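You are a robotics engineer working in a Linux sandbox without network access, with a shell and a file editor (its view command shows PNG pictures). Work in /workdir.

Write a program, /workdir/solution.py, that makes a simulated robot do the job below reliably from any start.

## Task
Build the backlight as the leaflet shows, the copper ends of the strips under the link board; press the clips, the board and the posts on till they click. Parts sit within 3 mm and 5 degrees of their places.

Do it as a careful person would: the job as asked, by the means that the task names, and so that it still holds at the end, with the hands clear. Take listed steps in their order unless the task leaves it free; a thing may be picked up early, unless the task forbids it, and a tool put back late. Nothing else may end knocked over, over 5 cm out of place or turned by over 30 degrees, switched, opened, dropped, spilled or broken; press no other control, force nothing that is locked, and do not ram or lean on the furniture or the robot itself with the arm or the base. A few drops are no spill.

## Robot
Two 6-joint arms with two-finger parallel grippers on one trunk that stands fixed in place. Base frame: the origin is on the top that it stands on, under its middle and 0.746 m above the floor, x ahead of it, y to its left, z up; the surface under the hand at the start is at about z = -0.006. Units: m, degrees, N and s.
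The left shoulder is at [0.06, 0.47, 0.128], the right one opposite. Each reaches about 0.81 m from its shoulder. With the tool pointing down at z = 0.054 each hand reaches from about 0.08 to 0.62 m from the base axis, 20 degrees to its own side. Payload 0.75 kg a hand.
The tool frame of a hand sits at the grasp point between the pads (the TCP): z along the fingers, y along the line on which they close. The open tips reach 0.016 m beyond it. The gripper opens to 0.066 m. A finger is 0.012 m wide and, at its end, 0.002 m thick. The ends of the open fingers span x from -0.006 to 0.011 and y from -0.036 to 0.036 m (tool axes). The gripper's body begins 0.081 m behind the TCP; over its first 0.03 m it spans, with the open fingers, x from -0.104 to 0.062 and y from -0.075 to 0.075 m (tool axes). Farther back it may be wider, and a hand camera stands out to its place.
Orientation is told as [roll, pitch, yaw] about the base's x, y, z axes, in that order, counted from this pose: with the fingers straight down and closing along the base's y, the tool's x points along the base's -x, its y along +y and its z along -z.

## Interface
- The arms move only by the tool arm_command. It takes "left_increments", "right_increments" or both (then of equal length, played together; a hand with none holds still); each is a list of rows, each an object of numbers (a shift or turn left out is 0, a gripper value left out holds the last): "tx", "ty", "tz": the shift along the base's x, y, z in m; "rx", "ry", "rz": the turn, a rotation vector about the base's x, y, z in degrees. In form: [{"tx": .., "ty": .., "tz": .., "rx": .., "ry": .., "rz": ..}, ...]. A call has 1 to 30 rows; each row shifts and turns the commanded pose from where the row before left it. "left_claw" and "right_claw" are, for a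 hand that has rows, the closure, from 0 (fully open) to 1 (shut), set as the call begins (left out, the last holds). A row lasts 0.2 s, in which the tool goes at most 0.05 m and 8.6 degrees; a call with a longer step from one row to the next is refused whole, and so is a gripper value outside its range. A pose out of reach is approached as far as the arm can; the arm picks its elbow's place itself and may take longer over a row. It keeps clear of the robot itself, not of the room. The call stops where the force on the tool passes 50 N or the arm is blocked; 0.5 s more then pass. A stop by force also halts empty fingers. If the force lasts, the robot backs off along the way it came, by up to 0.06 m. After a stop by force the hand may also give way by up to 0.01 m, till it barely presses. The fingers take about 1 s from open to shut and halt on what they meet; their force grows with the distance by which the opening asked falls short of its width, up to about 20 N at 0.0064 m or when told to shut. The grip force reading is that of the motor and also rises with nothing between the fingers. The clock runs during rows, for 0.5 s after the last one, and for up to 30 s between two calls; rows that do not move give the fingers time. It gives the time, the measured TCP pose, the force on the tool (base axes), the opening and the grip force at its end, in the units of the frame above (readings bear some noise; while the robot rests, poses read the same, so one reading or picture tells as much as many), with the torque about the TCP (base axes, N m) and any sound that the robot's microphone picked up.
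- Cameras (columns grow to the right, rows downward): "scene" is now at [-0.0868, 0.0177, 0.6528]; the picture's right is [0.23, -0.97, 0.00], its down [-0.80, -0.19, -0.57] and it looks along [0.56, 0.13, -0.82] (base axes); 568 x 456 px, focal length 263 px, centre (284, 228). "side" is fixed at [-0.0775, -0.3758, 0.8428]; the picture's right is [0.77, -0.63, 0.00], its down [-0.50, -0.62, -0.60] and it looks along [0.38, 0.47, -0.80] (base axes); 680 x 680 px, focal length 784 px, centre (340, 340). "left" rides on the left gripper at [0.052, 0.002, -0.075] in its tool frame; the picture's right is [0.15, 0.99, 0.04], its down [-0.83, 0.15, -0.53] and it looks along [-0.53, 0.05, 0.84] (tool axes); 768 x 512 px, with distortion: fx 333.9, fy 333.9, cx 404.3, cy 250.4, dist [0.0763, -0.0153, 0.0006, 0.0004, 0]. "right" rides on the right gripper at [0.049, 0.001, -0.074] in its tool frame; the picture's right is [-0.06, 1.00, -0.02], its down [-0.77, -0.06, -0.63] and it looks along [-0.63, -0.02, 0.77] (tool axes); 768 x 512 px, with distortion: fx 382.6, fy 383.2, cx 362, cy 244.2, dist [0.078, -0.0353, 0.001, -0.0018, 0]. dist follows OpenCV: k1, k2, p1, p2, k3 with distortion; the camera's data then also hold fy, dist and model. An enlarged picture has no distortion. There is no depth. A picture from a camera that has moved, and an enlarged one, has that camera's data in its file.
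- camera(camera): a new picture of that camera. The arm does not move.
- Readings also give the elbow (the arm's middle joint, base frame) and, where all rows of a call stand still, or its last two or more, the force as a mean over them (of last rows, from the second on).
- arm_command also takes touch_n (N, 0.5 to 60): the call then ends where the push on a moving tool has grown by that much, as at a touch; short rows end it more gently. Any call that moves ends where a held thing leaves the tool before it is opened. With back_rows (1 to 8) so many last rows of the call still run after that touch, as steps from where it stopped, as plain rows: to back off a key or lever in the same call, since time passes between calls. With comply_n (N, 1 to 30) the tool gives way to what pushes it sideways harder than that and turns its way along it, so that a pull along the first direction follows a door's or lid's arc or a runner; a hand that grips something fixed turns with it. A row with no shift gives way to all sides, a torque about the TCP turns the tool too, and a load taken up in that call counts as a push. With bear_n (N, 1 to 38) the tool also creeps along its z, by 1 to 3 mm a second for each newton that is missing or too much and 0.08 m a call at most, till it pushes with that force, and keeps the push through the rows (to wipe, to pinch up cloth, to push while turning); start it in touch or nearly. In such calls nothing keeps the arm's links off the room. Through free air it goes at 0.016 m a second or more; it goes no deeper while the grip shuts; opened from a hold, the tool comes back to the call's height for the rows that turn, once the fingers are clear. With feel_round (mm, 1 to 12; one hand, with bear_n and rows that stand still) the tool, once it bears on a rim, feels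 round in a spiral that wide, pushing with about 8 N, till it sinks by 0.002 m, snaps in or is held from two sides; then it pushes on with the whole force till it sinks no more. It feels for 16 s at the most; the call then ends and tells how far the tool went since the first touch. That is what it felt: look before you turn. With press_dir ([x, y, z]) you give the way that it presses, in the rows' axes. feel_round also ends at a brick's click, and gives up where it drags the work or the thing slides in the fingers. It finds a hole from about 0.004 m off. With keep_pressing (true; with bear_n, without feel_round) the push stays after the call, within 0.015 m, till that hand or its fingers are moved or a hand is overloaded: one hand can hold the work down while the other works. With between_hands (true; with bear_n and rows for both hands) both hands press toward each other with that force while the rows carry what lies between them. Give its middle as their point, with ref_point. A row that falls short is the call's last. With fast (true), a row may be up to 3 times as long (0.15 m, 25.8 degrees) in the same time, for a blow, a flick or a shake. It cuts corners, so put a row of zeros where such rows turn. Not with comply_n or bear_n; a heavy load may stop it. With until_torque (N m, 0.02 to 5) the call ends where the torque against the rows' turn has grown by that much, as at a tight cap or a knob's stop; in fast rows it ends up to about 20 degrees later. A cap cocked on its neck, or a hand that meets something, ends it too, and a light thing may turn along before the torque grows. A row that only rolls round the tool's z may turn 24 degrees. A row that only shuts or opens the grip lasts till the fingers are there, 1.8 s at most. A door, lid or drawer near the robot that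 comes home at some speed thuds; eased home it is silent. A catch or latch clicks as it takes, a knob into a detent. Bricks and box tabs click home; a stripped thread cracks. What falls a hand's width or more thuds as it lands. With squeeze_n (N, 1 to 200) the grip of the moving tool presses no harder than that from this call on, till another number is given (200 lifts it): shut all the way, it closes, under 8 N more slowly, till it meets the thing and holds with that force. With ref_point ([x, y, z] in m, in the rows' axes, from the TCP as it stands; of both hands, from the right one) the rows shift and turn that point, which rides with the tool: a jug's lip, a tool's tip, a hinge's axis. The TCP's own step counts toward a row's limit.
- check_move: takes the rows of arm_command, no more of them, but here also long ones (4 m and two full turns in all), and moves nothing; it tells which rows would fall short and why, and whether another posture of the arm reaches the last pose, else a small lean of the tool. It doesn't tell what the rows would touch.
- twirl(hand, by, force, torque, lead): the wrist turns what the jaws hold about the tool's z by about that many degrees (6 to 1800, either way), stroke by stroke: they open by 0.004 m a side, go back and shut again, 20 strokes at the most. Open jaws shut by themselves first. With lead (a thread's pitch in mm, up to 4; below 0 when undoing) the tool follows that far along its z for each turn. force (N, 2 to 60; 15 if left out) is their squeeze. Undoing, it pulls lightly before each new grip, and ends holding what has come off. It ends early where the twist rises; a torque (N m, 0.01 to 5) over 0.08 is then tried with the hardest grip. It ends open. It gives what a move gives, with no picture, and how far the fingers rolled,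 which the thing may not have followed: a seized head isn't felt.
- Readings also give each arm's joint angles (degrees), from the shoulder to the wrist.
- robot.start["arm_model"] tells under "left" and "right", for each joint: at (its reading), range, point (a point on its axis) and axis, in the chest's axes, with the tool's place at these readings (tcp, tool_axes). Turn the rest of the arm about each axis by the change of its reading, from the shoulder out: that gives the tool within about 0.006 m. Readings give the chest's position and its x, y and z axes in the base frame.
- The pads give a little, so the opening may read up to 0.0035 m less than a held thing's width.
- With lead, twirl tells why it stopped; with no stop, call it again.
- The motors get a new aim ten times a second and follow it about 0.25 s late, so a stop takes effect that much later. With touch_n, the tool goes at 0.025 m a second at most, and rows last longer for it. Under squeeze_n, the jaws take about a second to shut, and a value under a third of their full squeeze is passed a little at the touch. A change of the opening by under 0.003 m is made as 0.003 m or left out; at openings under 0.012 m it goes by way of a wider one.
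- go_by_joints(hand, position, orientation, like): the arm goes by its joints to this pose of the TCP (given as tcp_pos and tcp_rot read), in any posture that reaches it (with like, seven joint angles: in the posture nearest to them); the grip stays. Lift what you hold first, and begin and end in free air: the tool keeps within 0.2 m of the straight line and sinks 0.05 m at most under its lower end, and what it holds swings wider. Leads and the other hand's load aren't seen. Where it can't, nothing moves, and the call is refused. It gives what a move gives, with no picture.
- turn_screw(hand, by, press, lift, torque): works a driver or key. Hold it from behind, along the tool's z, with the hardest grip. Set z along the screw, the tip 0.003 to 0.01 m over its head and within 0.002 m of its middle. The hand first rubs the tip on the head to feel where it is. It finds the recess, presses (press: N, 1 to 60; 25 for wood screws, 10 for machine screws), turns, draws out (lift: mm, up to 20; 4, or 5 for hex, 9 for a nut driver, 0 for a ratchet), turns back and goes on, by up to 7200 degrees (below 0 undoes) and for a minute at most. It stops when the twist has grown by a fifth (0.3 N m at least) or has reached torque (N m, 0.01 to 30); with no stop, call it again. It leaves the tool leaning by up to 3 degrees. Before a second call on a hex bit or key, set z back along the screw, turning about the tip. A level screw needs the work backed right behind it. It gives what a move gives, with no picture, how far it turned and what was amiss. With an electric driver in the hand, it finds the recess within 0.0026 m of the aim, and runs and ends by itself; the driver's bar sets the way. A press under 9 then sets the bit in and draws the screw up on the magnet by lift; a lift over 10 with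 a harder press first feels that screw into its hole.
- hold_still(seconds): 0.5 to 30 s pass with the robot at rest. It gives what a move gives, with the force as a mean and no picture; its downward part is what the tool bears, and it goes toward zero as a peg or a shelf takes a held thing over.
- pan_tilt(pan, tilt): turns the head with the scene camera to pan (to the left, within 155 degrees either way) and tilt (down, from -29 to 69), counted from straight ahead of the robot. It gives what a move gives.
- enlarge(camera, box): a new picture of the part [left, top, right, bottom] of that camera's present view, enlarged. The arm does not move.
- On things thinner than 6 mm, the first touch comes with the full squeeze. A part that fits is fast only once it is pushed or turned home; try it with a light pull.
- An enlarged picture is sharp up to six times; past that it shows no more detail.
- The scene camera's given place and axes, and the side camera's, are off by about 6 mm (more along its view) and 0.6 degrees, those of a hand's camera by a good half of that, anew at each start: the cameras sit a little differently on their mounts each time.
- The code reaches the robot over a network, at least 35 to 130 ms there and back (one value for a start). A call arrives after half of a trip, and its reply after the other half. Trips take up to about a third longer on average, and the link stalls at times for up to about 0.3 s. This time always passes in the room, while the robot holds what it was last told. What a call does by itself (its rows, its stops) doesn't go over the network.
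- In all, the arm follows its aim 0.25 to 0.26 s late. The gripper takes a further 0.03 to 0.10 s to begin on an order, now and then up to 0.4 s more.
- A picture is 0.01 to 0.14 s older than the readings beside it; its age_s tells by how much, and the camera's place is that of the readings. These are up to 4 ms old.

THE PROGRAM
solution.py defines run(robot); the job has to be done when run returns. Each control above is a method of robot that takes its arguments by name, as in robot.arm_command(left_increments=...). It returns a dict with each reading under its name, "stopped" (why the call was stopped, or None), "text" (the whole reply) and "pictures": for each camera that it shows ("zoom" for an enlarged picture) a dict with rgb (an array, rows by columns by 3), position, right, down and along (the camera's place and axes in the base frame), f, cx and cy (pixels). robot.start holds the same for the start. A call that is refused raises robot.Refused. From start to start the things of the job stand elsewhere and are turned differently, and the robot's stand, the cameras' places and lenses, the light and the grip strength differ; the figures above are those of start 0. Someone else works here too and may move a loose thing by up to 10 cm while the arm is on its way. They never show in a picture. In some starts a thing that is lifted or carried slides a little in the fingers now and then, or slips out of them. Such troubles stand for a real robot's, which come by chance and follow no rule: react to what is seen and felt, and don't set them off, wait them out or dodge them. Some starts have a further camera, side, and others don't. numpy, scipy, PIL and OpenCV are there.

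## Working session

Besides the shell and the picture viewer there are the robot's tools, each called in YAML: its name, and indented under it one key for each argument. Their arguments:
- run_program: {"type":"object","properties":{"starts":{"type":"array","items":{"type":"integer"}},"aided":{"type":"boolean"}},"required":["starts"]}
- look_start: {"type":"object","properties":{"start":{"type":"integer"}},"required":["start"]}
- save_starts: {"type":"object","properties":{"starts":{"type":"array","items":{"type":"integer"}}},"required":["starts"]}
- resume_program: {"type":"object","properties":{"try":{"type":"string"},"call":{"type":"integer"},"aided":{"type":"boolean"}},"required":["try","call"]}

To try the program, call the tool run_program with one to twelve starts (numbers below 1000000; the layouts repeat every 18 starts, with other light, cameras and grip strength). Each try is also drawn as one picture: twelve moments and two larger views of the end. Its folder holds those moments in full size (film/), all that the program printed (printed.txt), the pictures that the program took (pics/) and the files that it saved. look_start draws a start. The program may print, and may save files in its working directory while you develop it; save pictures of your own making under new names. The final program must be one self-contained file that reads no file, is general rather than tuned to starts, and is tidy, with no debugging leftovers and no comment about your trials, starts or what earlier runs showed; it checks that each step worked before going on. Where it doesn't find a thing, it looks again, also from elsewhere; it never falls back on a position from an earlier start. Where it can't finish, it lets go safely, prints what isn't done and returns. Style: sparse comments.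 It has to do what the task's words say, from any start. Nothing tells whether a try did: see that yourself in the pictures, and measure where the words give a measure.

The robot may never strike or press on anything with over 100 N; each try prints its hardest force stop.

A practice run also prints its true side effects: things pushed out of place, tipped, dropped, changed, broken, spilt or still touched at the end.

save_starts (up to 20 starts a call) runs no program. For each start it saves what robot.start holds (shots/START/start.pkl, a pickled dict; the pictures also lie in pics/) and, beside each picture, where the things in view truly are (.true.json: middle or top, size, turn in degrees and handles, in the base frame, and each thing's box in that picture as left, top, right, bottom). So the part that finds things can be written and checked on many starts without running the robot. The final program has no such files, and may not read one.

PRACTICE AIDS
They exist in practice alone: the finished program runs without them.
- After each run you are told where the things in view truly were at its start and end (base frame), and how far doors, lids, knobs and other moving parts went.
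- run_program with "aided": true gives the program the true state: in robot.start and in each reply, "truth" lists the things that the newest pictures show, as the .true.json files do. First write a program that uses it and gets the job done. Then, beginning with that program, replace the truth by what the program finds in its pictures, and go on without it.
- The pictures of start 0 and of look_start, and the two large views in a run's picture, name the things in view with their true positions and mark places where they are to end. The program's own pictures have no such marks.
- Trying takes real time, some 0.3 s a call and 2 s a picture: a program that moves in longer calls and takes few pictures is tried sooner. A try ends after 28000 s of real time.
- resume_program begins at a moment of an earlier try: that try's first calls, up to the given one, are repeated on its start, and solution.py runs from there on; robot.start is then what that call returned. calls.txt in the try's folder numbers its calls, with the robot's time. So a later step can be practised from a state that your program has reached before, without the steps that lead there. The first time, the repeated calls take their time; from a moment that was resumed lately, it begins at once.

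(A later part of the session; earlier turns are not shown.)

```bash
cd /workdir && cat src/g_job.py
```

```text
from f_plan import *
# ---------------------------------------------------------------- the job

CRUISE = TABLE + 50 * MM
HOVER = 36 * MM
PATIENCE = 10


class Job:
    def __init__(self, robot):
        self.arms = [Arm(robot, "left"), Arm(robot, "right")]
        self.bench = Bench(robot, self.arms)
        self.current = None
        self.last_seen = self.pan.T[:3, 3]

    @property
    def pan(self):
        return self.bench.pan

    def go_home(self, arm):
        if norm(offset(arm.tool, arm.home)[:3]) > 30 * MM:
            self.fly(arm, arm.home)

    def fly(self, arm, goal):
        """Up, across and down, as low as is safe and round the tall things."""
        if goal is not arm.home:
            self.go_home(self.arms[arm is self.arms[0]])
        boxes = BODY + [np.vstack(fingers(arm.width, 0))] + ([apply(arm.held, arm.load.kind.corners)] if arm.load else [])
        obstacles = self.bench.obstacles(arm.load)
        tall = obstacles[obstacles[:, 2] > CRUISE - 8 * MM]

        def stages(*stops):
            return [arm.pose_at(along(t)) for along in (arm.path(arm.angles(a), b) for a, b in zip(stops, stops[1:]))
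                    for t in np.linspace(0, 1, 16)]

        def lifted(T, poses):
            return raised(T, max(0, CRUISE - T[2, 3] - min((np.vstack(boxes) @ P[2, :3]).min() for P in poses)))

        def room(route):
            return min(box_gap(apply(inv(T), tall), box) for T in stages(*route) for box in boxes)

        sweep = stages(arm.tool, goal)
        first, last = lifted(arm.tool, sweep), lifted(goal, sweep)
        routes = [[first, last]]
        side = np.sign(arm.kin.shoulder[1])
        for x, y in itertools.product((0.3, 0.25, 0.35), (0.15, 0.25)):
            via = vec(x, side * y, min(first[2, 3], last[2, 3]))
            routes.append([first, pose(via, first), pose(via, last), last])
        enough = min(20 * MM, room([first, first]) - 2 * MM, room([last, last]) - 2 * MM)
        route = next((route for route in routes if room(route) >= enough), None) or max(routes, key=room)
        stops = [arm.tool] + route + [goal]
        arm.travel(*[b for a, b in zip(stops, stops[1:]) if norm(offset(a, b)) > 1e-6])

    def take_stock(self):
        """Looks over the bench anew. A part that has slipped out is the next to be dealt with."""
        lost = None
        for arm in self.arms:
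            place = arm.tool[:3, 3]
            self.go_home(arm)
            if arm.load and arm.width < 0.5 * MM:
                self.bench.loose.remove(arm.load)
                lost, arm.load, self.last_seen = arm.load.kind, None, place
            elif arm.load and arm.width < arm.load.kind.width - 6 * MM:
                arm.load.fumbles += 2
        self.bench.survey()
        self.current = min(self.bench.of_kind(lost), key=lambda part: norm(part.middle - self.last_seen), default=None)

    def persist(self, step, *arguments):
        """Repeats a step, after a fresh look at the bench, till it works."""
        for attempt in range(PATIENCE):
            try:
                if attempt:
                    self.take_stock()
                return step(*arguments)
            except Setback as setback:
                reason = setback
        raise reason

    # ------------------------------------------------------------ calibration

    def sight(self, arm, tolerance):
        """Where the tool truly is, going by the pan."""
        T = self.pan.locate(arm.look(), 12 * DEG, freedom(20, 20, 20, 4, 4, 4))
        tool = None if T is None else self.pan.T @ inv(T) @ arm.tool
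        if tool is None or norm(offset(tool, arm.tool)[:3]) > tolerance:
            raise Setback("the pan is not where it was")
        return tool

    def overlook(self, arm, spot, yaw, pitch, height):
        """A pose from which the hand's camera has a spot in view, or None."""
        R = attitude(heading(spot - arm.kin.shoulder) + yaw * DEG, pitch * DEG)
        T = pose(spot + height * UP - 0.7 * height * (R @ arm.camera[:3, 2]) * vec(1, 1, 0), R)
        back = unit((arm.kin.shoulder + vec(0.12, 0, 0) - spot) * vec(1, 1, 0))
        poses = (pose(T[:3, 3] + distance * back, R) for distance in np.arange(0, 0.3, 0.01))
        return next((T for T in poses if strain(arm, T) < 3 and body_gap(T, self.bench.furniture) > 35 * MM), None)

    def begin(self):
        for arm in self.arms:
            arm.travel(arm.home)
        self.bench.aim()
        self.bench.find_pan(measure=True)
        self.bench.find_furniture()

    def first_sight(self, arm):
        self.fly(arm, self.overlook(arm, self.pan.T[:3, 3], 0, 0, 0.13))
        arm.find_own_fingers()
        arm.errors, arm.sightings = 0 * arm.errors, []
        arm.learn(self.sight(arm, 50 * MM))

    def measure_size(self, arm):
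        """With the fingertips on the pan's floor, the camera's height and so the pan's size are known."""
        self.first_sight(arm)
        poses = [self.pan.T @ pose((0, 0, 16 * MM), attitude(yaw)) @ pose((-PINCH[0], 0, 0)) for yaw in (0, np.pi)]
        touch = min(poses, key=lambda T: strain(arm, T) + abs(arm.angles(T)[5]))
        self.fly(arm, raised(touch, 35 * MM))
        arm.learn(self.sight(arm, 6 * MM))
        arm.travel(raised(touch, 12 * MM), speed=10 * MM)
        arm.settle(raised(touch, 12 * MM), across=2 * MM, height=3 * MM)
        arm.travel(raised(touch, -5 * MM), speed=5 * MM)
        arm.bear(4)
        tool = self.sight(arm, 6 * MM)
        tips, camera = apply(tool, np.vstack(fingers(arm.width, 0)))[:, 2].min(), (tool @ arm.camera)[2, 3]
        ratio = (camera - tips) / (camera - self.pan.T[2, 3])
        if abs(ratio - 1) > 0.05:
            raise Setback("the fingers did not reach the pan's floor")
        self.bench.pan = Pan(self.pan.scale * ratio, self.pan.T)
        self.go_home(arm)
        self.bench.find_pan()

    def calibrate(self, arm):
        """Learns the arm's errors from views of the pan, which must stay put meanwhile."""
        before = self.pan.T
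        self.first_sight(arm)
        for stance in ((0, 0, 0.07), (70, 30, 0.12), (70, -25, 0.12), (-70, 0, 0.13), (-70, 30, 0.12)):
            T = self.overlook(arm, before[:3, 3], *stance)
            if T is not None:
                self.fly(arm, T)
                with contextlib.suppress(Setback):
                    arm.learn(self.sight(arm, 12 * MM))
        self.go_home(arm)
        self.bench.find_pan()
        if len(arm.sightings) < 2 or norm(offset(self.pan.T, before)[:2]) > 2.5 * MM:
            raise Setback("the pan has moved")

    # ------------------------------------------------------------ taking and setting down

    def hunt(self, kind):
        """Goes over the bench with the hands' cameras till a part of this kind shows."""
        spots = lattice(block((200, 440), (-360, 440), [0]), 160)
        for spot in [self.last_seen * vec(1, 1, 0)] + sorted(spots, key=lambda spot: norm(spot - self.last_seen)):
            arm = self.arms[int(spot[1] < 0)]
            T = self.overlook(arm, spot, 0, 20, 0.11)
            if T is None:
                continue
            self.fly(arm, T)
            arm.grip(FULL_OPENING)
            found = sorted(self.bench.find_parts(arm.look(), kind), key=self.bench.trust, reverse=True)
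            for part in found[:3]:
                if self.bench.trust(part) > 0.3 and self.inspect(arm, part):
                    self.bench.loose.append(part)
                    return
        raise Setback(f"no loose {kind.name} is to be found")

    def inspect(self, arm, part):
        """Finds a part exactly, from close by. Tells whether it is there."""
        kind = part.kind
        view = arm.look(part.middle + block((-40, 40), (-40, 40), [0]) if kind.round else None)
        spins = np.arange(-3, 3.1, 1) if not kind.round else (-7, 0, 7) if posture(part.T) == LYING else (0,)
        T, share = kind.match(view, [kind.spun(part.T, a * DEG) for a in spins], 14 * MM)
        if share < 0.85:
            yaws = YAWS if kind.round else heading(part.T[:, 1]) + vec(-92, -90, -88) * DEG
            other = kind.match(view, [kind.resting(R, part.middle, level) for R in kind.attitudes(yaws, True)
                                      for level in self.bench.levels(part.middle, kind)], 22 * MM)
            T, share = other if other[1] > share + 0.1 else (T, share)
        if share < (0.58 if kind.round else 0.5):
            self.bench.phantoms.append(part.middle)
            return False
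        part.T, part.score = T, share
        return True

    def seize(self, arm, part, tool, side):
        """Shuts the fingers on a part. Where something is in their way, the hand edges aside, taking the part along."""
        arm.travel(backed(tool, HOVER), backed(tool, 13 * MM), speed=10 * MM)
        arm.settle(backed(tool, 13 * MM), across=1.5 * MM, height=3 * MM, tilt=1.5 * DEG)
        rim = TABLE + TRAY_RIM - apply(tool, np.vstack(fingers(arm.width, 0)))[:, 2].min()
        for shift in vec(0, 3, 10) * MM:
            goal = tool @ pose((0, side * shift, 0))
            if shift:
                lift = max(rim, -arm.way_to(goal)[2]) + 1.5 * MM
                for T in (tool, goal):
                    arm.settle(raised(T, lift), across=2 * MM, height=1 * MM, tilt=4 * DEG, tries=3)
            arm.settle(goal, across=1.2 * MM, height=1 * MM, yaw=1 * DEG, tilt=3 * DEG, tries=5)
            short = 4 * MM if part.kind.name == "strip" else 2.5 * MM + shift / 7
            if norm(arm.way_to(goal)[:2]) < 3 * MM and -arm.way_to(goal)[2] < short:
                held = inv(tool) @ part.T
                arm.held = nudged(held, offset(inv(arm.tool) @ part.T, held) * vec(1, 0, 1, 0, 1, 0))
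                arm.grip(0)
                if -5 * MM < arm.width - part.kind.width < 0.5 * MM:
                    return True
                arm.grip(part.kind.width + JAW_ROOM)
        return False

    def take(self, part, step):
        arm, kind, bench = step.arm, part.kind, self.bench
        bench.misses.append(step.tool)
        arm.grip(kind.width + (JAW_ROOM if kind.round else 30 * MM))
        self.fly(arm, backed(step.tool, HOVER))
        if not self.inspect(arm, part):
            raise Setback(f"the {kind.name} is not where it was seen")
        astray = bench.in_pan(part.middle) and norm(part.middle - apply(step.T, kind.handle)) > 5 * MM
        if astray or part.T[:3, 2] @ step.T[:3, 2] < np.cos(25 * DEG):
            return
        axis = 2 if kind.round else 1
        spin = heading(part.T[:, axis]) - heading(step.T[:, axis]) if norm(step.T[:2, axis]) > 0.7 else 0
        tool = hand_on(kind, part.T, turn(0, 0, spin) @ step.tool[:3, :3])
        if not kind.round:
            arm.grip(kind.width + JAW_ROOM)
        obstacles = bench.obstacles(part)
        side = max((1, -1), key=lambda y: finger_gap(step.tool @ pose(vec(0, 14 * y, 9) * MM), arm.width, obstacles))
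        if self.seize(arm, part, tool, side):
            arm.load, part.fumbles = part, 0
            bench.misses.pop()
        arm.travel(raised(arm.tool, 25 * MM), speed=10 * MM)
        if not arm.load or arm.width < kind.width - 5 * MM:
            raise Setback(f"the fingers did not get the {kind.name}")
        self.measure_hold(arm, arm.look(apply(arm.tool, block((-22, 22), (-22, 22), (-12, 30))) if kind.round else None))

    def let_go(self, arm):
        arm.grip(arm.width + JAW_ROOM + 2 * MM)
        arm.load, self.last_seen = None, arm.tool[:3, 3]
        arm.travel(raised(backed(arm.tool, 15 * MM), 15 * MM), speed=10 * MM)

    def put(self, part, step):
        arm = step.arm
        self.fly(arm, raised(step.tool, 10 * MM))
        arm.settle(raised(step.tool, 5 * MM), across=3 * MM, height=3 * MM, yaw=3 * DEG)
        arm.land(raised(step.tool, -0.7 * MM))
        self.let_go(arm)
        part.T = step.T

    # ------------------------------------------------------------ fitting

    def measure_hold(self, arm, view):
        """Finds how the part sits in the hand. It slides and turns in the pads' plane."""
        kind, camera = arm.load.kind, view.T
        pads = pose(R=turn(np.pi / 2, 0, 0))
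        view.T, expected = pads @ arm.camera, pads @ arm.held
        spins = np.arange(-7, 8) * (1 if kind.name == "strip" else 7) * DEG
        roll = 0.5 if kind.round else 2

        def refined(start, *slack):
            return fit_outline(view, start, kind.looks, freedom(*slack), reaches(view, start, 1.5, 1, 0.7, 0.5), expected)

        T, share = refined(expected, 0.5, 0.3, 0.3, roll, roll, 1.5)
        slips = search(view, kind.looks, [kind.spun(expected, spin) for spin in spins], 8 * MM)[:6]
        other, other_share = max((refined(start, 2, 0.7, 0.3, roll, roll, 20) for _, start in slips), key=lambda fit: fit[1])
        if other_share > max(share + 0.12, 0.62):
            T, share = other, other_share
        view.T = camera
        if share > 0.45:
            arm.held = inv(pads) @ T

    def vantage(self, arm, seat, T, span):
        """A pose beside T, by up to `span` mm more than the least, that shows the seat's pins and other marks."""
        lens, pan = arm.lens, self.pan
        lens.T = arm.camera
        held = [apply(arm.held, solid) for solid in arm.load.kind.solids] if arm.load else []
        lens.hidden = lens.mask(np.eye(4), gripper(arm.width) + held, 7)
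        pins = np.vstack([guide.before for guide in pan.guides(seat)])

        def merit(P):
            own, marks = (lens.shows(lens.project(apply(inv(P) @ pan.T, points)), 25).sum() for points in (pins, pan.marks))
            return (2 * own + min(marks, 2 + span / 12) - 30 * norm(offset(P, T)) - 0.2 * min(strain(arm, P), 50)
                    + min(body_gap(P, self.bench.furniture) / MM - 15, 0))

        shifts = lattice(block((-11 - span, -11 + span), (-span, span), [0]), max(span / 3, 1))
        return max((pose(T[:3, 3] + turn(0, 0, heading(T[:, 0])) @ shift, T) for shift in shifts), key=merit)

    def check_pan(self, arm, view, expected, slack):
        """The pan's pose as this hand has it."""
        if arm.load:
            view.hide(arm.tool @ arm.held, arm.load.kind.solids, 4)
        pan = self.pan.confirm(view, expected, slack)
        self.pan.move(pan, self.pan.T[2, 3])
        return pan

    def approach(self, arm, seat, T):
        """Looks at a seat from above. Gives the view and the pan's pose."""
        self.fly(arm, self.vantage(arm, seat, T, 48))
        view = arm.look()
        return view, self.check_pan(arm, view, self.pan.T, freedom(4, 4, 2, 0.4, 0.4, 1))

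    def aim(self, arm, seat, pan, place):
        """Looks at the part and the pins from close by, and corrects the pan's pose."""
        kind = seat.kind
        hover = self.vantage(arm, seat, raised(pan @ place @ inv(arm.held), kind.stroke + 8 * MM), 0 if kind.round else 15)
        arm.descend(hover)
        arm.settle(hover, across=2 * MM, height=2 * MM, tilt=1 * DEG)
        view = arm.look((pan @ place)[:3, 3] + block((-30, 30), (-30, 30), (0, 30)) if kind.round else None)
        self.measure_hold(arm, view)
        if norm(offset(pan @ place @ inv(arm.held), hover)[3:]) > 9 * DEG:
            raise Setback(f"the {kind.name} has turned in the fingers")
        view.hide(arm.tool @ arm.held, kind.solids, 3)
        if not kind.round:
            pan = self.pan.confirm(view, pan, freedom(2, 2, 0.7, 0.2, 0.2, 0.3))
        if seat.pins:
            pan, share = fit_outline(view, pan, [self.pan.pins(seat)], freedom(3, 3, 0.3, 0.01, 0.01, 0.01),
                                     reaches(view, pan @ place, 3, 2, 1, 0.6, 0.6))
            if share < 0.25 or not self.pan.is_bare(view, pan, seat):
                raise Setback("a pin is not where it was")
        return pan

    def engage(self, arm, seated, kind):
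        """Lowers the part over its pins, circling ever wider while it rests on them. Tells whether it went down."""
        over = raised(seated, kind.stroke + 2.5 * MM)
        arm.settle(raised(over, 5 * MM), across=2 * MM, height=3 * MM, tilt=1.5 * DEG)
        arm.settle(over, across=0.6 * MM, yaw=(2 if kind.round else 0.2) * DEG)
        for radius in (1 * MM, 2 * MM):
            if arm.land(seated) < 2.5 * MM:
                return True
            arm.stir(radius)
        return arm.land(seated) < (2.5 if kind.name == "strip" else 3.8) * MM

    def is_seated(self, view, seat, pan):
        kind, T = seat.kind, pan @ seat.T
        if any(self.pan.is_bare(view, pan, guide) == (guide is seat) for guide in self.pan.guides(seat)):
            return False
        _, found = search(view, kind.looks, [T], 3 * MM)[0]
        found, share = fit_outline(view, found, kind.looks, freedom(2, 2, 0.5, 0.5, 0.5, 1), reaches(view, T, 1.5, 1, 0.6), T)
        clear = share > (0.3 if kind.name == "post" else 0.45)
        return clear and norm(apply(found, kind.corners) - apply(T, kind.corners), axis=1).max() < 3 * MM

    def fit(self, part, step):
        arm, kind, seat, place = step.arm, part.kind, step.seat, inv(self.pan.T) @ step.T
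        seat.failures += 1
        self.bench.misses.append(step.tool)
        view, pan = self.approach(arm, seat, raised(step.tool, CRUISE - step.T[2, 3]))
        if seat.pins and not self.pan.is_bare(view, pan, seat):
            seat.filled = self.is_seated(view, seat, pan)
            raise Setback(f"something covers the pins for a {kind.name}")
        arm.clicks = 0
        for _ in range(2):
            pan = self.aim(arm, seat, pan, place)
            down = self.engage(arm, pan @ place @ inv(arm.held), kind)
            if arm.clicks:
                break
            pan = self.check_pan(arm, arm.look(), pan, freedom(3, 3, 0.3, 0.1, 0.1, 0.3))
            if down and norm(offset(arm.tool @ arm.held, pan @ place)[:2]) < 4 * MM:
                break
            arm.travel(raised(arm.tool, 12 * MM), speed=10 * MM)
        else:
            part.fumbles += 1
            raise Setback(f"the {kind.name} does not go onto its pins")
        with contextlib.suppress(Setback):
            arm.push(13 if seat.pins else 0, 2.5 * MM)
        seat.filled = True
        self.bench.misses.pop()
        self.bench.loose.remove(part)
        self.let_go(arm)
        seat.home = arm.clicks > 0

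    def press(self, arm, tool):
        """Presses with shut fingertips, which take a post's spike between them. Tells whether it clicked."""
        arm.clicks = 0
        arm.grip(2 * JAW_ROOM)
        arm.descend(raised(tool, 9 * MM))
        arm.settle(raised(tool, 4.5 * MM), across=0.7 * MM, yaw=4 * DEG, tilt=1.5 * DEG)
        arm.grip(0)
        with contextlib.suppress(Setback):
            if arm.land(tool) < 7 * MM:
                arm.push(38, 6 * MM)
        self.let_go(arm)
        return arm.clicks > 0

    def secure(self, seat):
        """Makes sure that a part sits on its pins, and presses it home if it has yet to click."""
        part = Part(seat.kind, self.pan.T @ seat.T, 0.55)
        cost, step = min(Planner(self.bench, part).presses(), key=lambda option: option[0])
        if cost == np.inf:
            raise Setback(f"no hand can press the {seat.kind.name}")
        arm, place = step.arm, inv(self.pan.T) @ step.tool
        arm.grip(seat.kind.width + 30 * MM)
        view, pan = self.approach(arm, seat, raised(step.tool, CRUISE + 18 * MM - step.tool[2, 3]))
        if not self.is_seated(view, seat, pan):
            seat.filled = False
            self.bench.loose.append(part)
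        elif not seat.pins or self.press(arm, pan @ place):
            seat.home = True
        else:
            self.bench.misses.append(step.tool)
            seat.presses += 1
            if seat.presses < 5:
                raise Setback(f"the {seat.kind.name} does not click")
            print(f"A {seat.kind.name} is pressed down on its pins, but was not heard to click.")
            seat.home = True

    def choose(self, kind):
        """The part to go on with, and its next step."""
        def urgent(part):
            return part is self.current or self.bench.in_pan(part.middle)

        if not self.bench.of_kind(kind):
            self.hunt(kind)
        parts = [arm.load for arm in self.arms if arm.load] or self.bench.of_kind(kind)
        best = np.inf, None, None
        for part in sorted(parts, key=lambda part: not urgent(part)):
            cost, step = Planner(self.bench, part).first_step()
            if cost < best[0]:
                best = cost, part, step
            if cost < (np.inf if urgent(part) else 12 + REGRIP_COST * posture(part.T)):
                break
        if best[0] == np.inf:
            self.bench.phantoms += [part.middle for part in parts]
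            raise Setback(f"no hand can bring a {kind.name} to its seat")
        return best[1:]

    def add(self, kind):
        """Brings one more part of this kind home."""
        wanting = self.pan.wanting(kind)
        for _ in range(14):
            waiting = [seat for seat in wanting if seat.filled]
            if waiting and not any(arm.load for arm in self.arms):
                self.secure(waiting[0])
            else:
                self.current, step = self.choose(kind)
                getattr(self, step.action)(self.current, step)
            if self.pan.wanting(kind) != wanting:
                return
        raise Setback(f"a {kind.name} will not stand up")

    def build(self):
        self.begin()
        self.persist(self.measure_size, self.arms[0])
        for arm in self.arms:
            self.persist(self.calibrate, arm)
        self.persist(self.take_stock)
        while kind := next(filter(self.pan.wanting, self.pan.kinds), None):
            self.persist(self.add, kind)
            if not self.pan.wanting(kind):
                self.persist(self.take_stock)

    def withdraw(self, arm):
        """Sets down what the hand holds and takes it clear."""
        if arm.load:
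            _, step = min(Planner(self.bench, arm.load).puts(arm, arm.held), key=lambda option: option[0], default=(0, None))
            if step is None:
                raise Setback(f"there is no room to set the {arm.load.kind.name} down")
            self.put(arm.load, step)
        self.go_home(arm)


def run(robot):
    job = Job(robot)
    try:
        job.build()
    except (Setback, robot.Refused) as trouble:
        missing = [f"{len(job.pan.wanting(kind))} x {kind.name}" for kind in job.pan.kinds if job.pan.wanting(kind)]
        print(f"Not fitted: {', '.join(missing)}, because {trouble}.")
    for arm in job.arms:
        try:
            job.persist(job.withdraw, arm)
        except (Setback, robot.Refused) as trouble:
            print(f"The {arm.name} hand is not clear, because {trouble}.")
```

```bash
cd /workdir && cat src/e_bench.py src/f_plan.py
```

```text
from d_arm import *
# ---------------------------------------------------------------- the bench, as the head camera sees it

TABLE = -6 * MM
TRAY_RIM = 9 * MM
WORK_AREA = block((-60, 650), (-580, 660), (-20, 60))


class Part:
    def __init__(self, kind, T, score=1.0):
        self.kind, self.T, self.score = kind, T, score
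        self.fumbles = 0

    @property
    def middle(self):
        return apply(self.T, self.kind.handle)


def brightest_line(view, image, point, span, slides, sides=(0,)):
    """Direction and origin of the level line through a point along which, or beside which, an image is brightest."""
    yaws = np.arange(0, 360, 1.0) * DEG
    ways = np.c_[np.cos(yaws), np.sin(yaws), 0 * yaws]
    lines = point + ways[:, None, None] * (slides[:, None] + np.linspace(*span, 40))[..., None]
    glow = np.min([sample(image, view.project(lines + side * np.cross(UP, ways)[:, None, None])).mean(2) for side in sides], 0)
    i, j = np.unravel_index(np.argmax(glow + np.roll(glow, 1, 0) + np.roll(glow, -1, 0)), glow.shape)
    return yaws[i], point + slides[j] * ways[i]


def compactness(view, look, detail):
    """High where edges of all directions lie close together."""
    gx, gy, _ = cv2.split(view.slopes(look, 0.5 * MM * detail))
    xx, xy, yy = (cv2.GaussianBlur(image, (0, 0), 5 * MM * detail) for image in (gx * gx, gx * gy, gy * gy))
    return xx + yy - np.hypot(xx - yy, 2 * xy)


def find_leaflet(view):
    """Points on the leaning leaflet, found by the long edge at its foot."""
    x, slant, y = np.meshgrid(np.arange(0.38, 0.66, 0.003), np.arange(-0.4, 0.4, 0.015), np.arange(-0.5, 0.5, 0.008))
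    lines = np.stack([x + slant * y, y, 0 * y + TABLE], -1).reshape(-1, y.shape[2], 3)
    step = np.roll(view.white, 2, 0) - np.roll(view.white, -2, 0)
    run = np.cumsum(sample((np.clip(step / 0.2, 0, 1) - 0.45) * (view.hidden == 0), view.project(lines)) - 0.1, 1)
    gain = run - np.minimum.accumulate(run, 1)
    i, end = np.unravel_index(np.argmax(gain), gain.shape)
    if gain[i, end] < 6:
        return []
    right, left = lines[i, np.argmin(run[i, :end])], lines[i, end]
    rise = 0.28 * UP + 0.09 * unit(np.cross(left - right, UP))
    return [(np.linspace(left, right, 24) + np.linspace(0 * rise, rise, 20)[:, None]).reshape(-1, 3)]


def crossbars(tray):
    """Points on the two bars that the long tray has for the strips."""
    across, along = sorted((tray[1] - tray[0], tray[2] - tray[1]), key=norm)
    places = (-0.31, -0.29, 0.29, 0.31) if norm(along) > 1.52 * norm(across) else ()
    return [fence(tray.mean(0) + place * along + np.outer((-0.5, 0.5), across), TABLE + 13 * MM) for place in places]


class Bench:
    def __init__(self, robot, arms):
        self.robot, self.arms = robot, arms
        self.lift = np.zeros(3)
        self.pan = Pan(1.0, pose((0.3, 0.07, TABLE + 7 * MM)))
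        self.trays, self.leaflet, self.loose, self.misses, self.phantoms = [], [], [], [], []
        self.furniture = self.wide = None
        mast = [lathe([(55, 0), (55, 25), (55, 50), (35, 75), (35, 100)] + [(28, z) for z in range(120, 320, 20)], sides=16)]
        for x, y, _ in (arm.kin.shoulder / MM for arm in arms):
            mast += [lattice(block((x - 200, x + 108), (y - 106, y + 106), [20]), 14),
                     lathe([(80, z) for z in range(20, 220, 25)], x, y)]
        self.stands = [solid + TABLE * UP for solid in mast]
        self.walls = [lattice(block(*sides, (0, 400)), 50) for sides in (
            ((0, 720), [-620]), ((0, 720), [720]), ([720], (-620, 720)))]

    def aim(self):
        self.robot.pan_tilt(pan=0, tilt=58)
        self.wide = View(self.robot.camera(camera="scene")["pictures"]["scene"])

    def view(self, centre, half):
        uv = self.wide.project(centre + block((-1, 1), (-1, 1), [0]) / MM * vec(*half, 0))
        box = np.r_[np.maximum(uv.min(0), 0), np.minimum(uv.max(0), self.wide.size)]
        view = View(self.robot.enlarge(camera="scene", box=[int(b) for b in box])["pictures"]["zoom"])
        view.T = pose(view.T[:3, 3] + self.lift, view.T)
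        view.hide(np.eye(4), self.stands + self.leaflet, 4)
        return view

    def in_pan(self, point, margin=0.0):
        return np.all(np.abs(apply(inv(self.pan.T), point)[:2]) < self.pan.shell.max(0)[:2] + margin)

    def levels(self, point, kind):
        """Heights on which a loose part may rest there, the likeliest first."""
        if kind.name == "strip":
            heights = (13, 0, 7, 20, 26)
        elif self.in_pan(point):
            heights = (7, 15)
        else:
            heights = [4 * any(cv2.pointPolygonTest(tray, tuple(point[:2] / MM), False) > 0 for tray in self.trays)]
        return TABLE + vec(*heights) * MM * self.pan.scale

    def find_pan(self, measure=False):
        """Finds the pan and checks its seats. Unless its size is to be measured, it gives the camera's height."""
        for shift in ((0, 0), (0, -0.15), (0, 0.15), (0.1, 0), (-0.1, 0)):
            view = self.view(self.pan.T[:3, 3] + vec(*shift, 0), (0.21, 0.21))
            T = self.pan.locate(view, np.pi if measure else 60 * DEG, freedom(20, 20, 40, 0.3, 0.3, 4))
            if T is not None:
                break
        else:
            raise Setback("the pan is not to be seen")
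        for seat in self.pan.seats:
            if seat.pins and not seat.presses and self.pan.is_bare(view, T, seat, unseen=False):
                seat.filled = seat.home = False
        camera, floor = view.T[:3, 3], TABLE + self.pan.floor
        if measure:
            self.pan = Pan(self.pan.scale * (camera[2] - floor) / (camera[2] - T[2, 3]), T)
            T = pose(view.on_level(view.project(T[:3, 3]), floor), T)
        self.lift[2] += floor - T[2, 3]
        self.pan.move(T, floor)

    def patches(self, view, mask, close, clean):
        """Outlines, on the table, of the big patches in a mask."""
        detail = view.resolution(self.pan.T[:3, 3]) * MM
        mask = opened(-opened(-1.0 * (mask & (view.hidden == 0)), close * detail), clean * detail)
        contours = cv2.findContours(mask.astype(np.uint8), cv2.RETR_EXTERNAL, cv2.CHAIN_APPROX_NONE)[0]
        return [view.on_level(contour[:, 0], TABLE + 4 * MM) for contour in contours]

    def find_furniture(self):
        """The trays, the leaning leaflet and whatever else lies about."""
        self.leaflet = []
        view = self.view(vec(0.33, 0.05, 0), (0.3, 0.58))
        view.hide(self.pan.T, [self.pan.shell], 2)
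        x, y, _ = np.moveaxis(view.on_level(np.dstack(np.indices(view.hidden.shape)[::-1]), TABLE), -1, 0)
        view.hidden[(x < 0.03) | (x > 0.67) | (np.abs(y) > 0.75)] = 255
        blue = cv2.medianBlur(view.blue, 3) > 0.2
        rims = [cv2.minAreaRect(np.float32(patch[:, :2] / MM)) for patch in self.patches(view, blue, 40, 10)]
        self.trays = [cv2.boxPoints(rim) for rim in rims if min(rim[1]) > 90]
        points = self.stands + [fence(tray * MM, TABLE + TRAY_RIM) for tray in self.trays]
        view.hide(np.eye(4), points, 5)
        self.leaflet = find_leaflet(view)
        view.hide(np.eye(4), self.leaflet, 5)
        for patch in self.patches(view, (view.tint > 0.25) | (view.black > -np.log(80)), 10, 30):
            points += [patch[::4] + height * UP for height in (0.02, 0.04)]
        for tray in self.trays:
            points += crossbars(tray * MM)
        self.furniture = np.vstack(points + self.leaflet + self.walls)

    def obstacles(self, *but):
        """Points on everything that a hand could meet."""
        pan = self.pan
        inside = [fence(pan.shell[[1, 3, 7, 5]], pan.shell[1, 2])]
        inside += [seat.before + 4 * MM * UP for seat in pan.seats if seat not in but]
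        inside += [apply(seat.T, seat.kind.corners) for seat in pan.seats if seat.filled]
        return np.vstack([self.furniture, apply(pan.T, np.vstack(inside))]
                         + [apply(part.T, part.kind.corners) for part in self.loose if part not in but])

    def guesses(self, view, kind, pixel):
        """Poses of a part that has its telling colour at this pixel."""
        level = self.levels(view.on_level(pixel, TABLE + 10 * MM), kind)[0]
        point = view.on_level(pixel, level + (2 if kind.name == "strip" else 8) * MM)
        size, detail = self.pan.scale * MM, view.resolution(point)
        if kind.round:
            return [kind.resting(R, point, level) for R in kind.attitudes(YAWS)]
        if kind.name == "strip":
            edges = cv2.GaussianBlur(norm(view.slopes(kind.looks[0], 0.5 * MM * detail)[..., :2], axis=2), (0, 0), MM * detail)
            along = point, vec(-110, 135) * size, vec(127) * size
            lines = [brightest_line(view, relief(view.white, 28 * MM * detail), *along),
                     brightest_line(view, edges, *along, vec(-9, 9) * size)]
        else:
            yaw, point = brightest_line(view, cv2.blur(view.green, (5, 5)), point, vec(-78, 78) * size, np.arange(0, 80, 3) * MM)
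            lines = [(yaw + 90 * DEG, point)]
        return [kind.resting(R, point + turn(0, 0, yaw) @ kind.handle, level) for yaw, point in lines
                for R in kind.attitudes(yaw + np.arange(-4, 5) * (0.5 if kind.name == "strip" else 1.2) * DEG)]

    def find_parts(self, view, kind):
        self.blank_out(view, kind)
        detail = view.resolution(view.on_level(view.size / 2, TABLE))
        colour = kind.colour(view, detail)
        evidence = colour.copy()
        if kind.round:
            evidence = np.minimum(3 * cv2.GaussianBlur(colour, (0, 0), 5 * MM * detail), 1.2)
            evidence *= compactness(view, kind.looks[0], detail)
        for _ in range(16 if kind.round else 10):
            glow = cv2.GaussianBlur(evidence * (view.hidden == 0), (0, 0), 4 * MM * detail)
            _, peak, _, pixel = cv2.minMaxLoc(glow)
            if peak < 0.1:
                break
            score, T = search(view, kind.silhouette, self.guesses(view, kind, vec(*pixel)), 13 * MM)[0]
            cv2.circle(evidence, pixel, int(10 * MM * detail), 0, -1)
            inside = colour[(view.mask(T, kind.solids, -1) > 0) & (view.hidden == 0)]
            alike = score > 0.5 and inside.sum() > 0.6 * len(inside) if kind.round else score > 0.42
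            if alike and box_gap(T[None, :3, 3], WORK_AREA) == 0:
                yield Part(kind, T, score)
            if alike and score > 0.6:
                view.hide(T, kind.solids, -1 if kind.round else 2)
                evidence[view.mask(T, kind.solids, 3) > 0] = 0

    def blank_out(self, view, kind):
        """Hides the leaflet, what is held, and what is fitted and could pass for a part of this kind."""
        view.hide(np.eye(4), self.stands + self.leaflet, 4)
        known = [(arm.tool @ arm.held, arm.load.kind.solids) for arm in self.arms if arm.load]
        for seat in self.pan.seats:
            if seat.filled and (seat.kind is kind or kind.name == "post"):
                bar = seat.kind.name == "strip" and kind.round
                known.append((self.pan.T @ seat.T, seat.kind.solids[bar:]))
        for T, solids in known:
            view.hide(T, solids, round(1.5 * MM * view.resolution(T[:3, 3])))

    def trust(self, part):
        """A part's score, less something for each time that going there was in vain."""
        return part.score - 0.12 * sum(norm(point - part.middle) < 12 * MM for point in self.phantoms)

    def scan(self, centre, half, kinds):
        view = self.view(centre, half)
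        return [part for kind in kinds for part in self.find_parts(view, kind)
                if part.score > 0.68 or kind.name != "post" or not self.in_pan(part.middle, 10 * MM)]

    def sift(self, seen):
        """Keeps the likeliest of the parts seen, as many as there are open seats. One that is on a seat fills it."""
        self.loose = [arm.load for arm in self.arms if arm.load]
        for part in sorted(seen, key=lambda part: part.kind.round - self.trust(part)):
            taken = any(norm(apply(other.T, other.kind.corners) - part.middle, axis=1).min() < 6 * MM
                        or norm(other.middle - part.middle) < 10 * MM for other in self.loose)
            if taken or not self.lacks(part.kind) or self.trust(part) < (0.45 if part.kind.round else 0.3):
                continue
            gaps = {seat: norm(offset(part.T, self.pan.T @ seat.T)[:2]) for seat in self.pan.seats if seat.kind is part.kind}
            if part.kind.round and posture(part.T) == UPRIGHT and min(gaps.values()) < 3 * MM:
                min(gaps, key=gaps.get).filled = True
            else:
                self.loose.append(part)

    def survey(self):
        """Looks for everything anew; the hands must be at home. What lies loose in the pan has moved with it."""
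        held, before = [arm.load for arm in self.arms], self.pan.T
        seen = [part for part in self.loose if self.in_pan(part.middle) and part not in held]
        self.find_pan()
        self.find_furniture()
        for part in seen:
            part.T = self.pan.T @ inv(before) @ part.T
        strip, clip, board, post = self.pan.kinds
        for y in (-0.235, 0.07, 0.4):
            seen += self.scan(vec(0.32, y, 0), (0.25, 0.235), filter(self.pan.open_seats, (strip, board, clip, post)))
        self.sift(seen)
        for centre in sorted(lattice(block((20, 560), (-440, 480), [0]), 185), key=lambda p: norm(p - (0.3, -0.1, 0))):
            if kinds := [kind for kind in (clip, post) if self.lacks(kind, 0.6)]:
                seen += self.scan(centre, (0.11, 0.11), kinds)
                self.sift(seen)

    def lacks(self, kind, trust=-np.inf):
        return sum(self.trust(part) > trust for part in self.of_kind(kind)) < len(self.pan.open_seats(kind))

    def of_kind(self, kind):
        return [part for part in self.loose if part.kind is kind]
from e_bench import *
# ---------------------------------------------------------------- planning

BODY = [block((-104, 62), (-75, 75), (-111, -81)), block((-70, 62), (-55, 55), (-240, -111))]
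JAW_ROOM = 9 * MM
REGRIP_COST = 6

Step = namedtuple("Step", "action arm tool T seat", defaults=[None])


def body_gap(T, obstacles):
    points = apply(inv(T), obstacles)
    return min(min(box_gap(points, box), apply(T, box)[:, 2].min() - TABLE) for box in BODY)


def finger_gap(T, opening, obstacles):
    x, y, z = apply(inv(T), obstacles).T / MM
    h = np.clip(16 - z, 0, 100)
    beyond = [x - 8 - 0.2 * h, -2 - 0.36 * h - x, np.abs(y) - opening / MM / 2 - 1.6 - 0.45 * h, z - 16]
    return np.max(beyond, 0).min(initial=1000) * MM


def strain(arm, T):
    """How awkward a pose is for the joints; infinite if it is out of their range."""
    q = arm.angles(T) / DEG
    room = vec(q[2] - 28, 140 - q[2], 76 - q[1], 115 - abs(q[3]), q[4] - 20, 121 - q[4], 166 - abs(q[5]))
    return np.inf if room.min() < 0 else np.maximum(15 - room, 0).sum() / 5


def stretch(arm, T):
    """The cost of fine work with a nearly straight arm, which follows small steps badly."""
    return 0.6 * max(62 - min(arm.angles(P)[2] for P in (T, T @ pose((-11 * MM, 0, 0)))) / DEG, 0)


def slant(T, R):
    return np.arccos(np.clip(-T[:3, 2] @ R[:3, 2], -1, 1))


def hand_on(kind, T, R):
    """Fingers that come at the board from the side keep to the connector's top, clear of the plate."""
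    shift = 5.5 * MM * (slant(T, R) / (90 * DEG)) ** 1.5 * (kind.name == "board")
    return pose(apply(T, kind.handle + shift * UP) - R @ PINCH, R)


def backed(T, distance):
    return pose(T[:3, 3] - distance * T[:3, 2], T)


def by_its_ends(held):
    return abs(held[1, 2]) > 0.7


def pitch_in_hand(held):
    """The hand's pitch at which a part held like this is upright."""
    return np.pi / 2 if by_its_ends(held) else np.arctan2(held[0, 2], -held[2, 2])


class Planner:
    """Finds a part's way onto a seat; it may be set down in between, to stand it up or for the other hand."""

    def __init__(self, bench, part):
        self.bench, self.part, self.kind = bench, part, part.kind
        self.seats = bench.pan.open_seats(part.kind)
        self.obstacles, self.all_but_pins = bench.obstacles(part), bench.obstacles(part, *self.seats)
        self.ground_plan = cKDTree(self.obstacles[:, :2])
        shared = self.places(bench.arms, 10)
        self.spots = {arm: shared + self.places([arm], 3) for arm in bench.arms}

    def places(self, arms, count):
        """Free spots that these arms can reach, the roomiest and handiest first."""
        spots = lattice(block((90, 500), (-450, 450), [0]), 15)
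        room = self.ground_plan.query(spots[:, :2])[0] / MM
        reach = np.max([norm((spots - arm.kin.shoulder)[:, :2], axis=1) for arm in arms], 0) / MM
        cost = np.maximum(60 - room, 0) + np.maximum(reach - 510, 0) + 0.1 * np.abs(reach - 380)
        chosen = []
        for i in np.argsort(cost):
            free = len(chosen) < count and room[i] > 20 and reach[i] < 620 and not self.bench.in_pan(spots[i])
            if free and all(norm(spots[i] - spot) > 28 * MM for _, spot in chosen):
                chosen.append((cost[i] / 10, spots[i]))
        return chosen

    def cost(self, arm, tool, fine=False):
        cost = strain(arm, tool)
        if cost == np.inf:
            return cost
        cost = max(cost, strain(arm, backed(tool, 30 * MM))) + stretch(arm, tool) * (1 if fine else 0.25)
        obstacles = self.all_but_pins if fine else self.obstacles
        near = obstacles[np.abs(obstacles - backed(tool, 0.1)[:3, 3]).max(1) < 0.17]
        body = body_gap(tool, near) / MM
        jaws = finger_gap(tool, self.kind.width + JAW_ROOM, near) / MM
        return np.inf if body < 6 else cost + max(20 - body, 0) / 4 + max(5 - jaws, 0) + 2 * max(2 - jaws, 0)

    def tried(self, tool):
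        return sum(norm(offset(tool, miss) / freedom(15, 15, 15, 8, 8, 40)) < 1 for miss in self.bench.misses)

    def takes(self, T):
        pitches = (0, 15, -15) if posture(T) == UPRIGHT else (0, 22, -22, 32, -32, 42, -42)
        if not self.kind.round:
            yaws = heading(T[:, 1]) + vec(-90, 90) * DEG
        elif posture(T) == LYING:
            yaws = heading(T[:, 2]) + YAWS[::6 if self.kind.name == "clip" else 12]
        else:
            yaws = YAWS
        for yaw, pitch in itertools.product(yaws, pitches[:1] if self.kind.name == "strip" else pitches):
            tool = hand_on(self.kind, T, attitude(yaw, pitch * DEG))
            for arm in self.bench.arms if self.kind.round or slant(T, tool) < 96 * DEG else ():
                yield self.cost(arm, tool) + 4 * self.tried(tool), Step("take", arm, tool, T)

    def fits(self, arm, held):
        pitch = abs(pitch_in_hand(held))
        spins = YAWS if self.kind.round else YAWS[::24 if self.kind.name == "strip" else 12]
        for seat, spin in itertools.product(self.seats, spins if pitch < 25 * DEG and abs(held[1, 2]) < 0.2 else ()):
            T = self.bench.pan.T @ seat.T @ pose(R=turn(0, 0, spin))
            tool = T @ inv(held)
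            outward = tool[:3, 0] @ (tool - self.bench.pan.T)[:3, 3]
            cost = self.cost(arm, tool, True) + 10 * pitch + 1 + 8 * outward + seat.failures + 2 * self.tried(tool)
            yield cost, Step("fit", arm, tool, T, seat)

    def presses(self):
        """A leaning hand presses with the lower edge of its fingertips."""
        crown = apply(self.part.T, self.kind.crown * UP)
        for arm, yaw, pitch in itertools.product(self.bench.arms, YAWS, (0, 15, -15, 25, -25)):
            R = attitude(yaw, pitch * DEG)
            tool = pose(crown - R @ vec(3 - 5 * np.sign(pitch), 0, 16) * MM, R)
            way = norm(offset(tool, arm.tool) / freedom(100, 100, 100, 90, 90, 90))
            cost = self.cost(arm, tool, True) + abs(pitch) / 3 + way + 4 * self.tried(tool)
            yield cost, Step("press", arm, tool, self.part.T)

    def puts(self, arm, held):
        """A part rights itself from a small lean, so the hand need not tip it all the way."""
        for rest, short in itertools.product((0, 90, -90), (0, 10, 20)):
            pitch = wrap(pitch_in_hand(held) + rest * DEG) / DEG
            if not 20 * (short > 0) <= abs(pitch) - short <= 52:
                continue
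            for yaw, (price, spot) in itertools.product(YAWS[::1 + self.kind.round], self.spots[arm]):
                level = min(self.bench.levels(spot, self.kind))
                landing, T = (self.kind.resting(attitude(yaw, angle * DEG) @ held[:3, :3], spot, level)
                              for angle in (pitch - np.sign(pitch) * short, pitch))
                cost = REGRIP_COST + price + short / 5 + self.cost(arm, landing @ inv(held))
                if cost < np.inf and self.ground_plan.query(apply(T, self.kind.corners)[:, :2])[0].min() > 10 * MM:
                    yield cost, Step("put", arm, landing @ inv(held), T)

    def outlook(self, step):
        """What tells the state after a step from other states, and how many regrips it needs at least."""
        if step.action == "take":
            held = inv(step.tool) @ step.T
            pitch = round(pitch_in_hand(held) / DEG)
            way_round = self.kind.name == "strip" and held[1, 1] > 0
            return (step.arm.name, pitch, way_round, abs(held[1, 2]) < 0.2), (abs(pitch) + 25) // 50
        shape = step.T[:3, 2:] if self.kind.round else step.T[:3]
        return (step.arm is None, *np.round(shape.ravel(), 2)), posture(step.T)

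    def first_step(self):
        """The first step of the cheapest way, and that way's cost."""
        holding = [Step("take", arm, arm.tool, arm.tool @ arm.held) for arm in self.bench.arms if arm.load is self.part]
        queue, order, known = [(0, 0, 0, holding or [Step("put", None, None, self.part.T)])], itertools.count(1), set()
        while queue and len(known) < 250:
            _, _, spent, steps = heapq.heappop(queue)
            last = steps[-1]
            if last.action == "fit":
                return spent, steps[1]
            if self.outlook(last)[0] in known:
                continue
            known.add(self.outlook(last)[0])
            if last.action == "put":
                options = self.takes(last.T)
            elif steps is holding and self.part.fumbles > 1:
                known.clear()
                options = self.puts(last.arm, last.arm.held)
            else:
                held = inv(last.tool) @ last.T
                options = itertools.chain(self.fits(last.arm, held), self.puts(last.arm, held))
            for cost, step in options:
                if cost < np.inf:
                    total = spent + cost + REGRIP_COST * self.outlook(step)[1]
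                    heapq.heappush(queue, (total, next(order), spent + cost, steps + [step]))
        return np.inf, None
```

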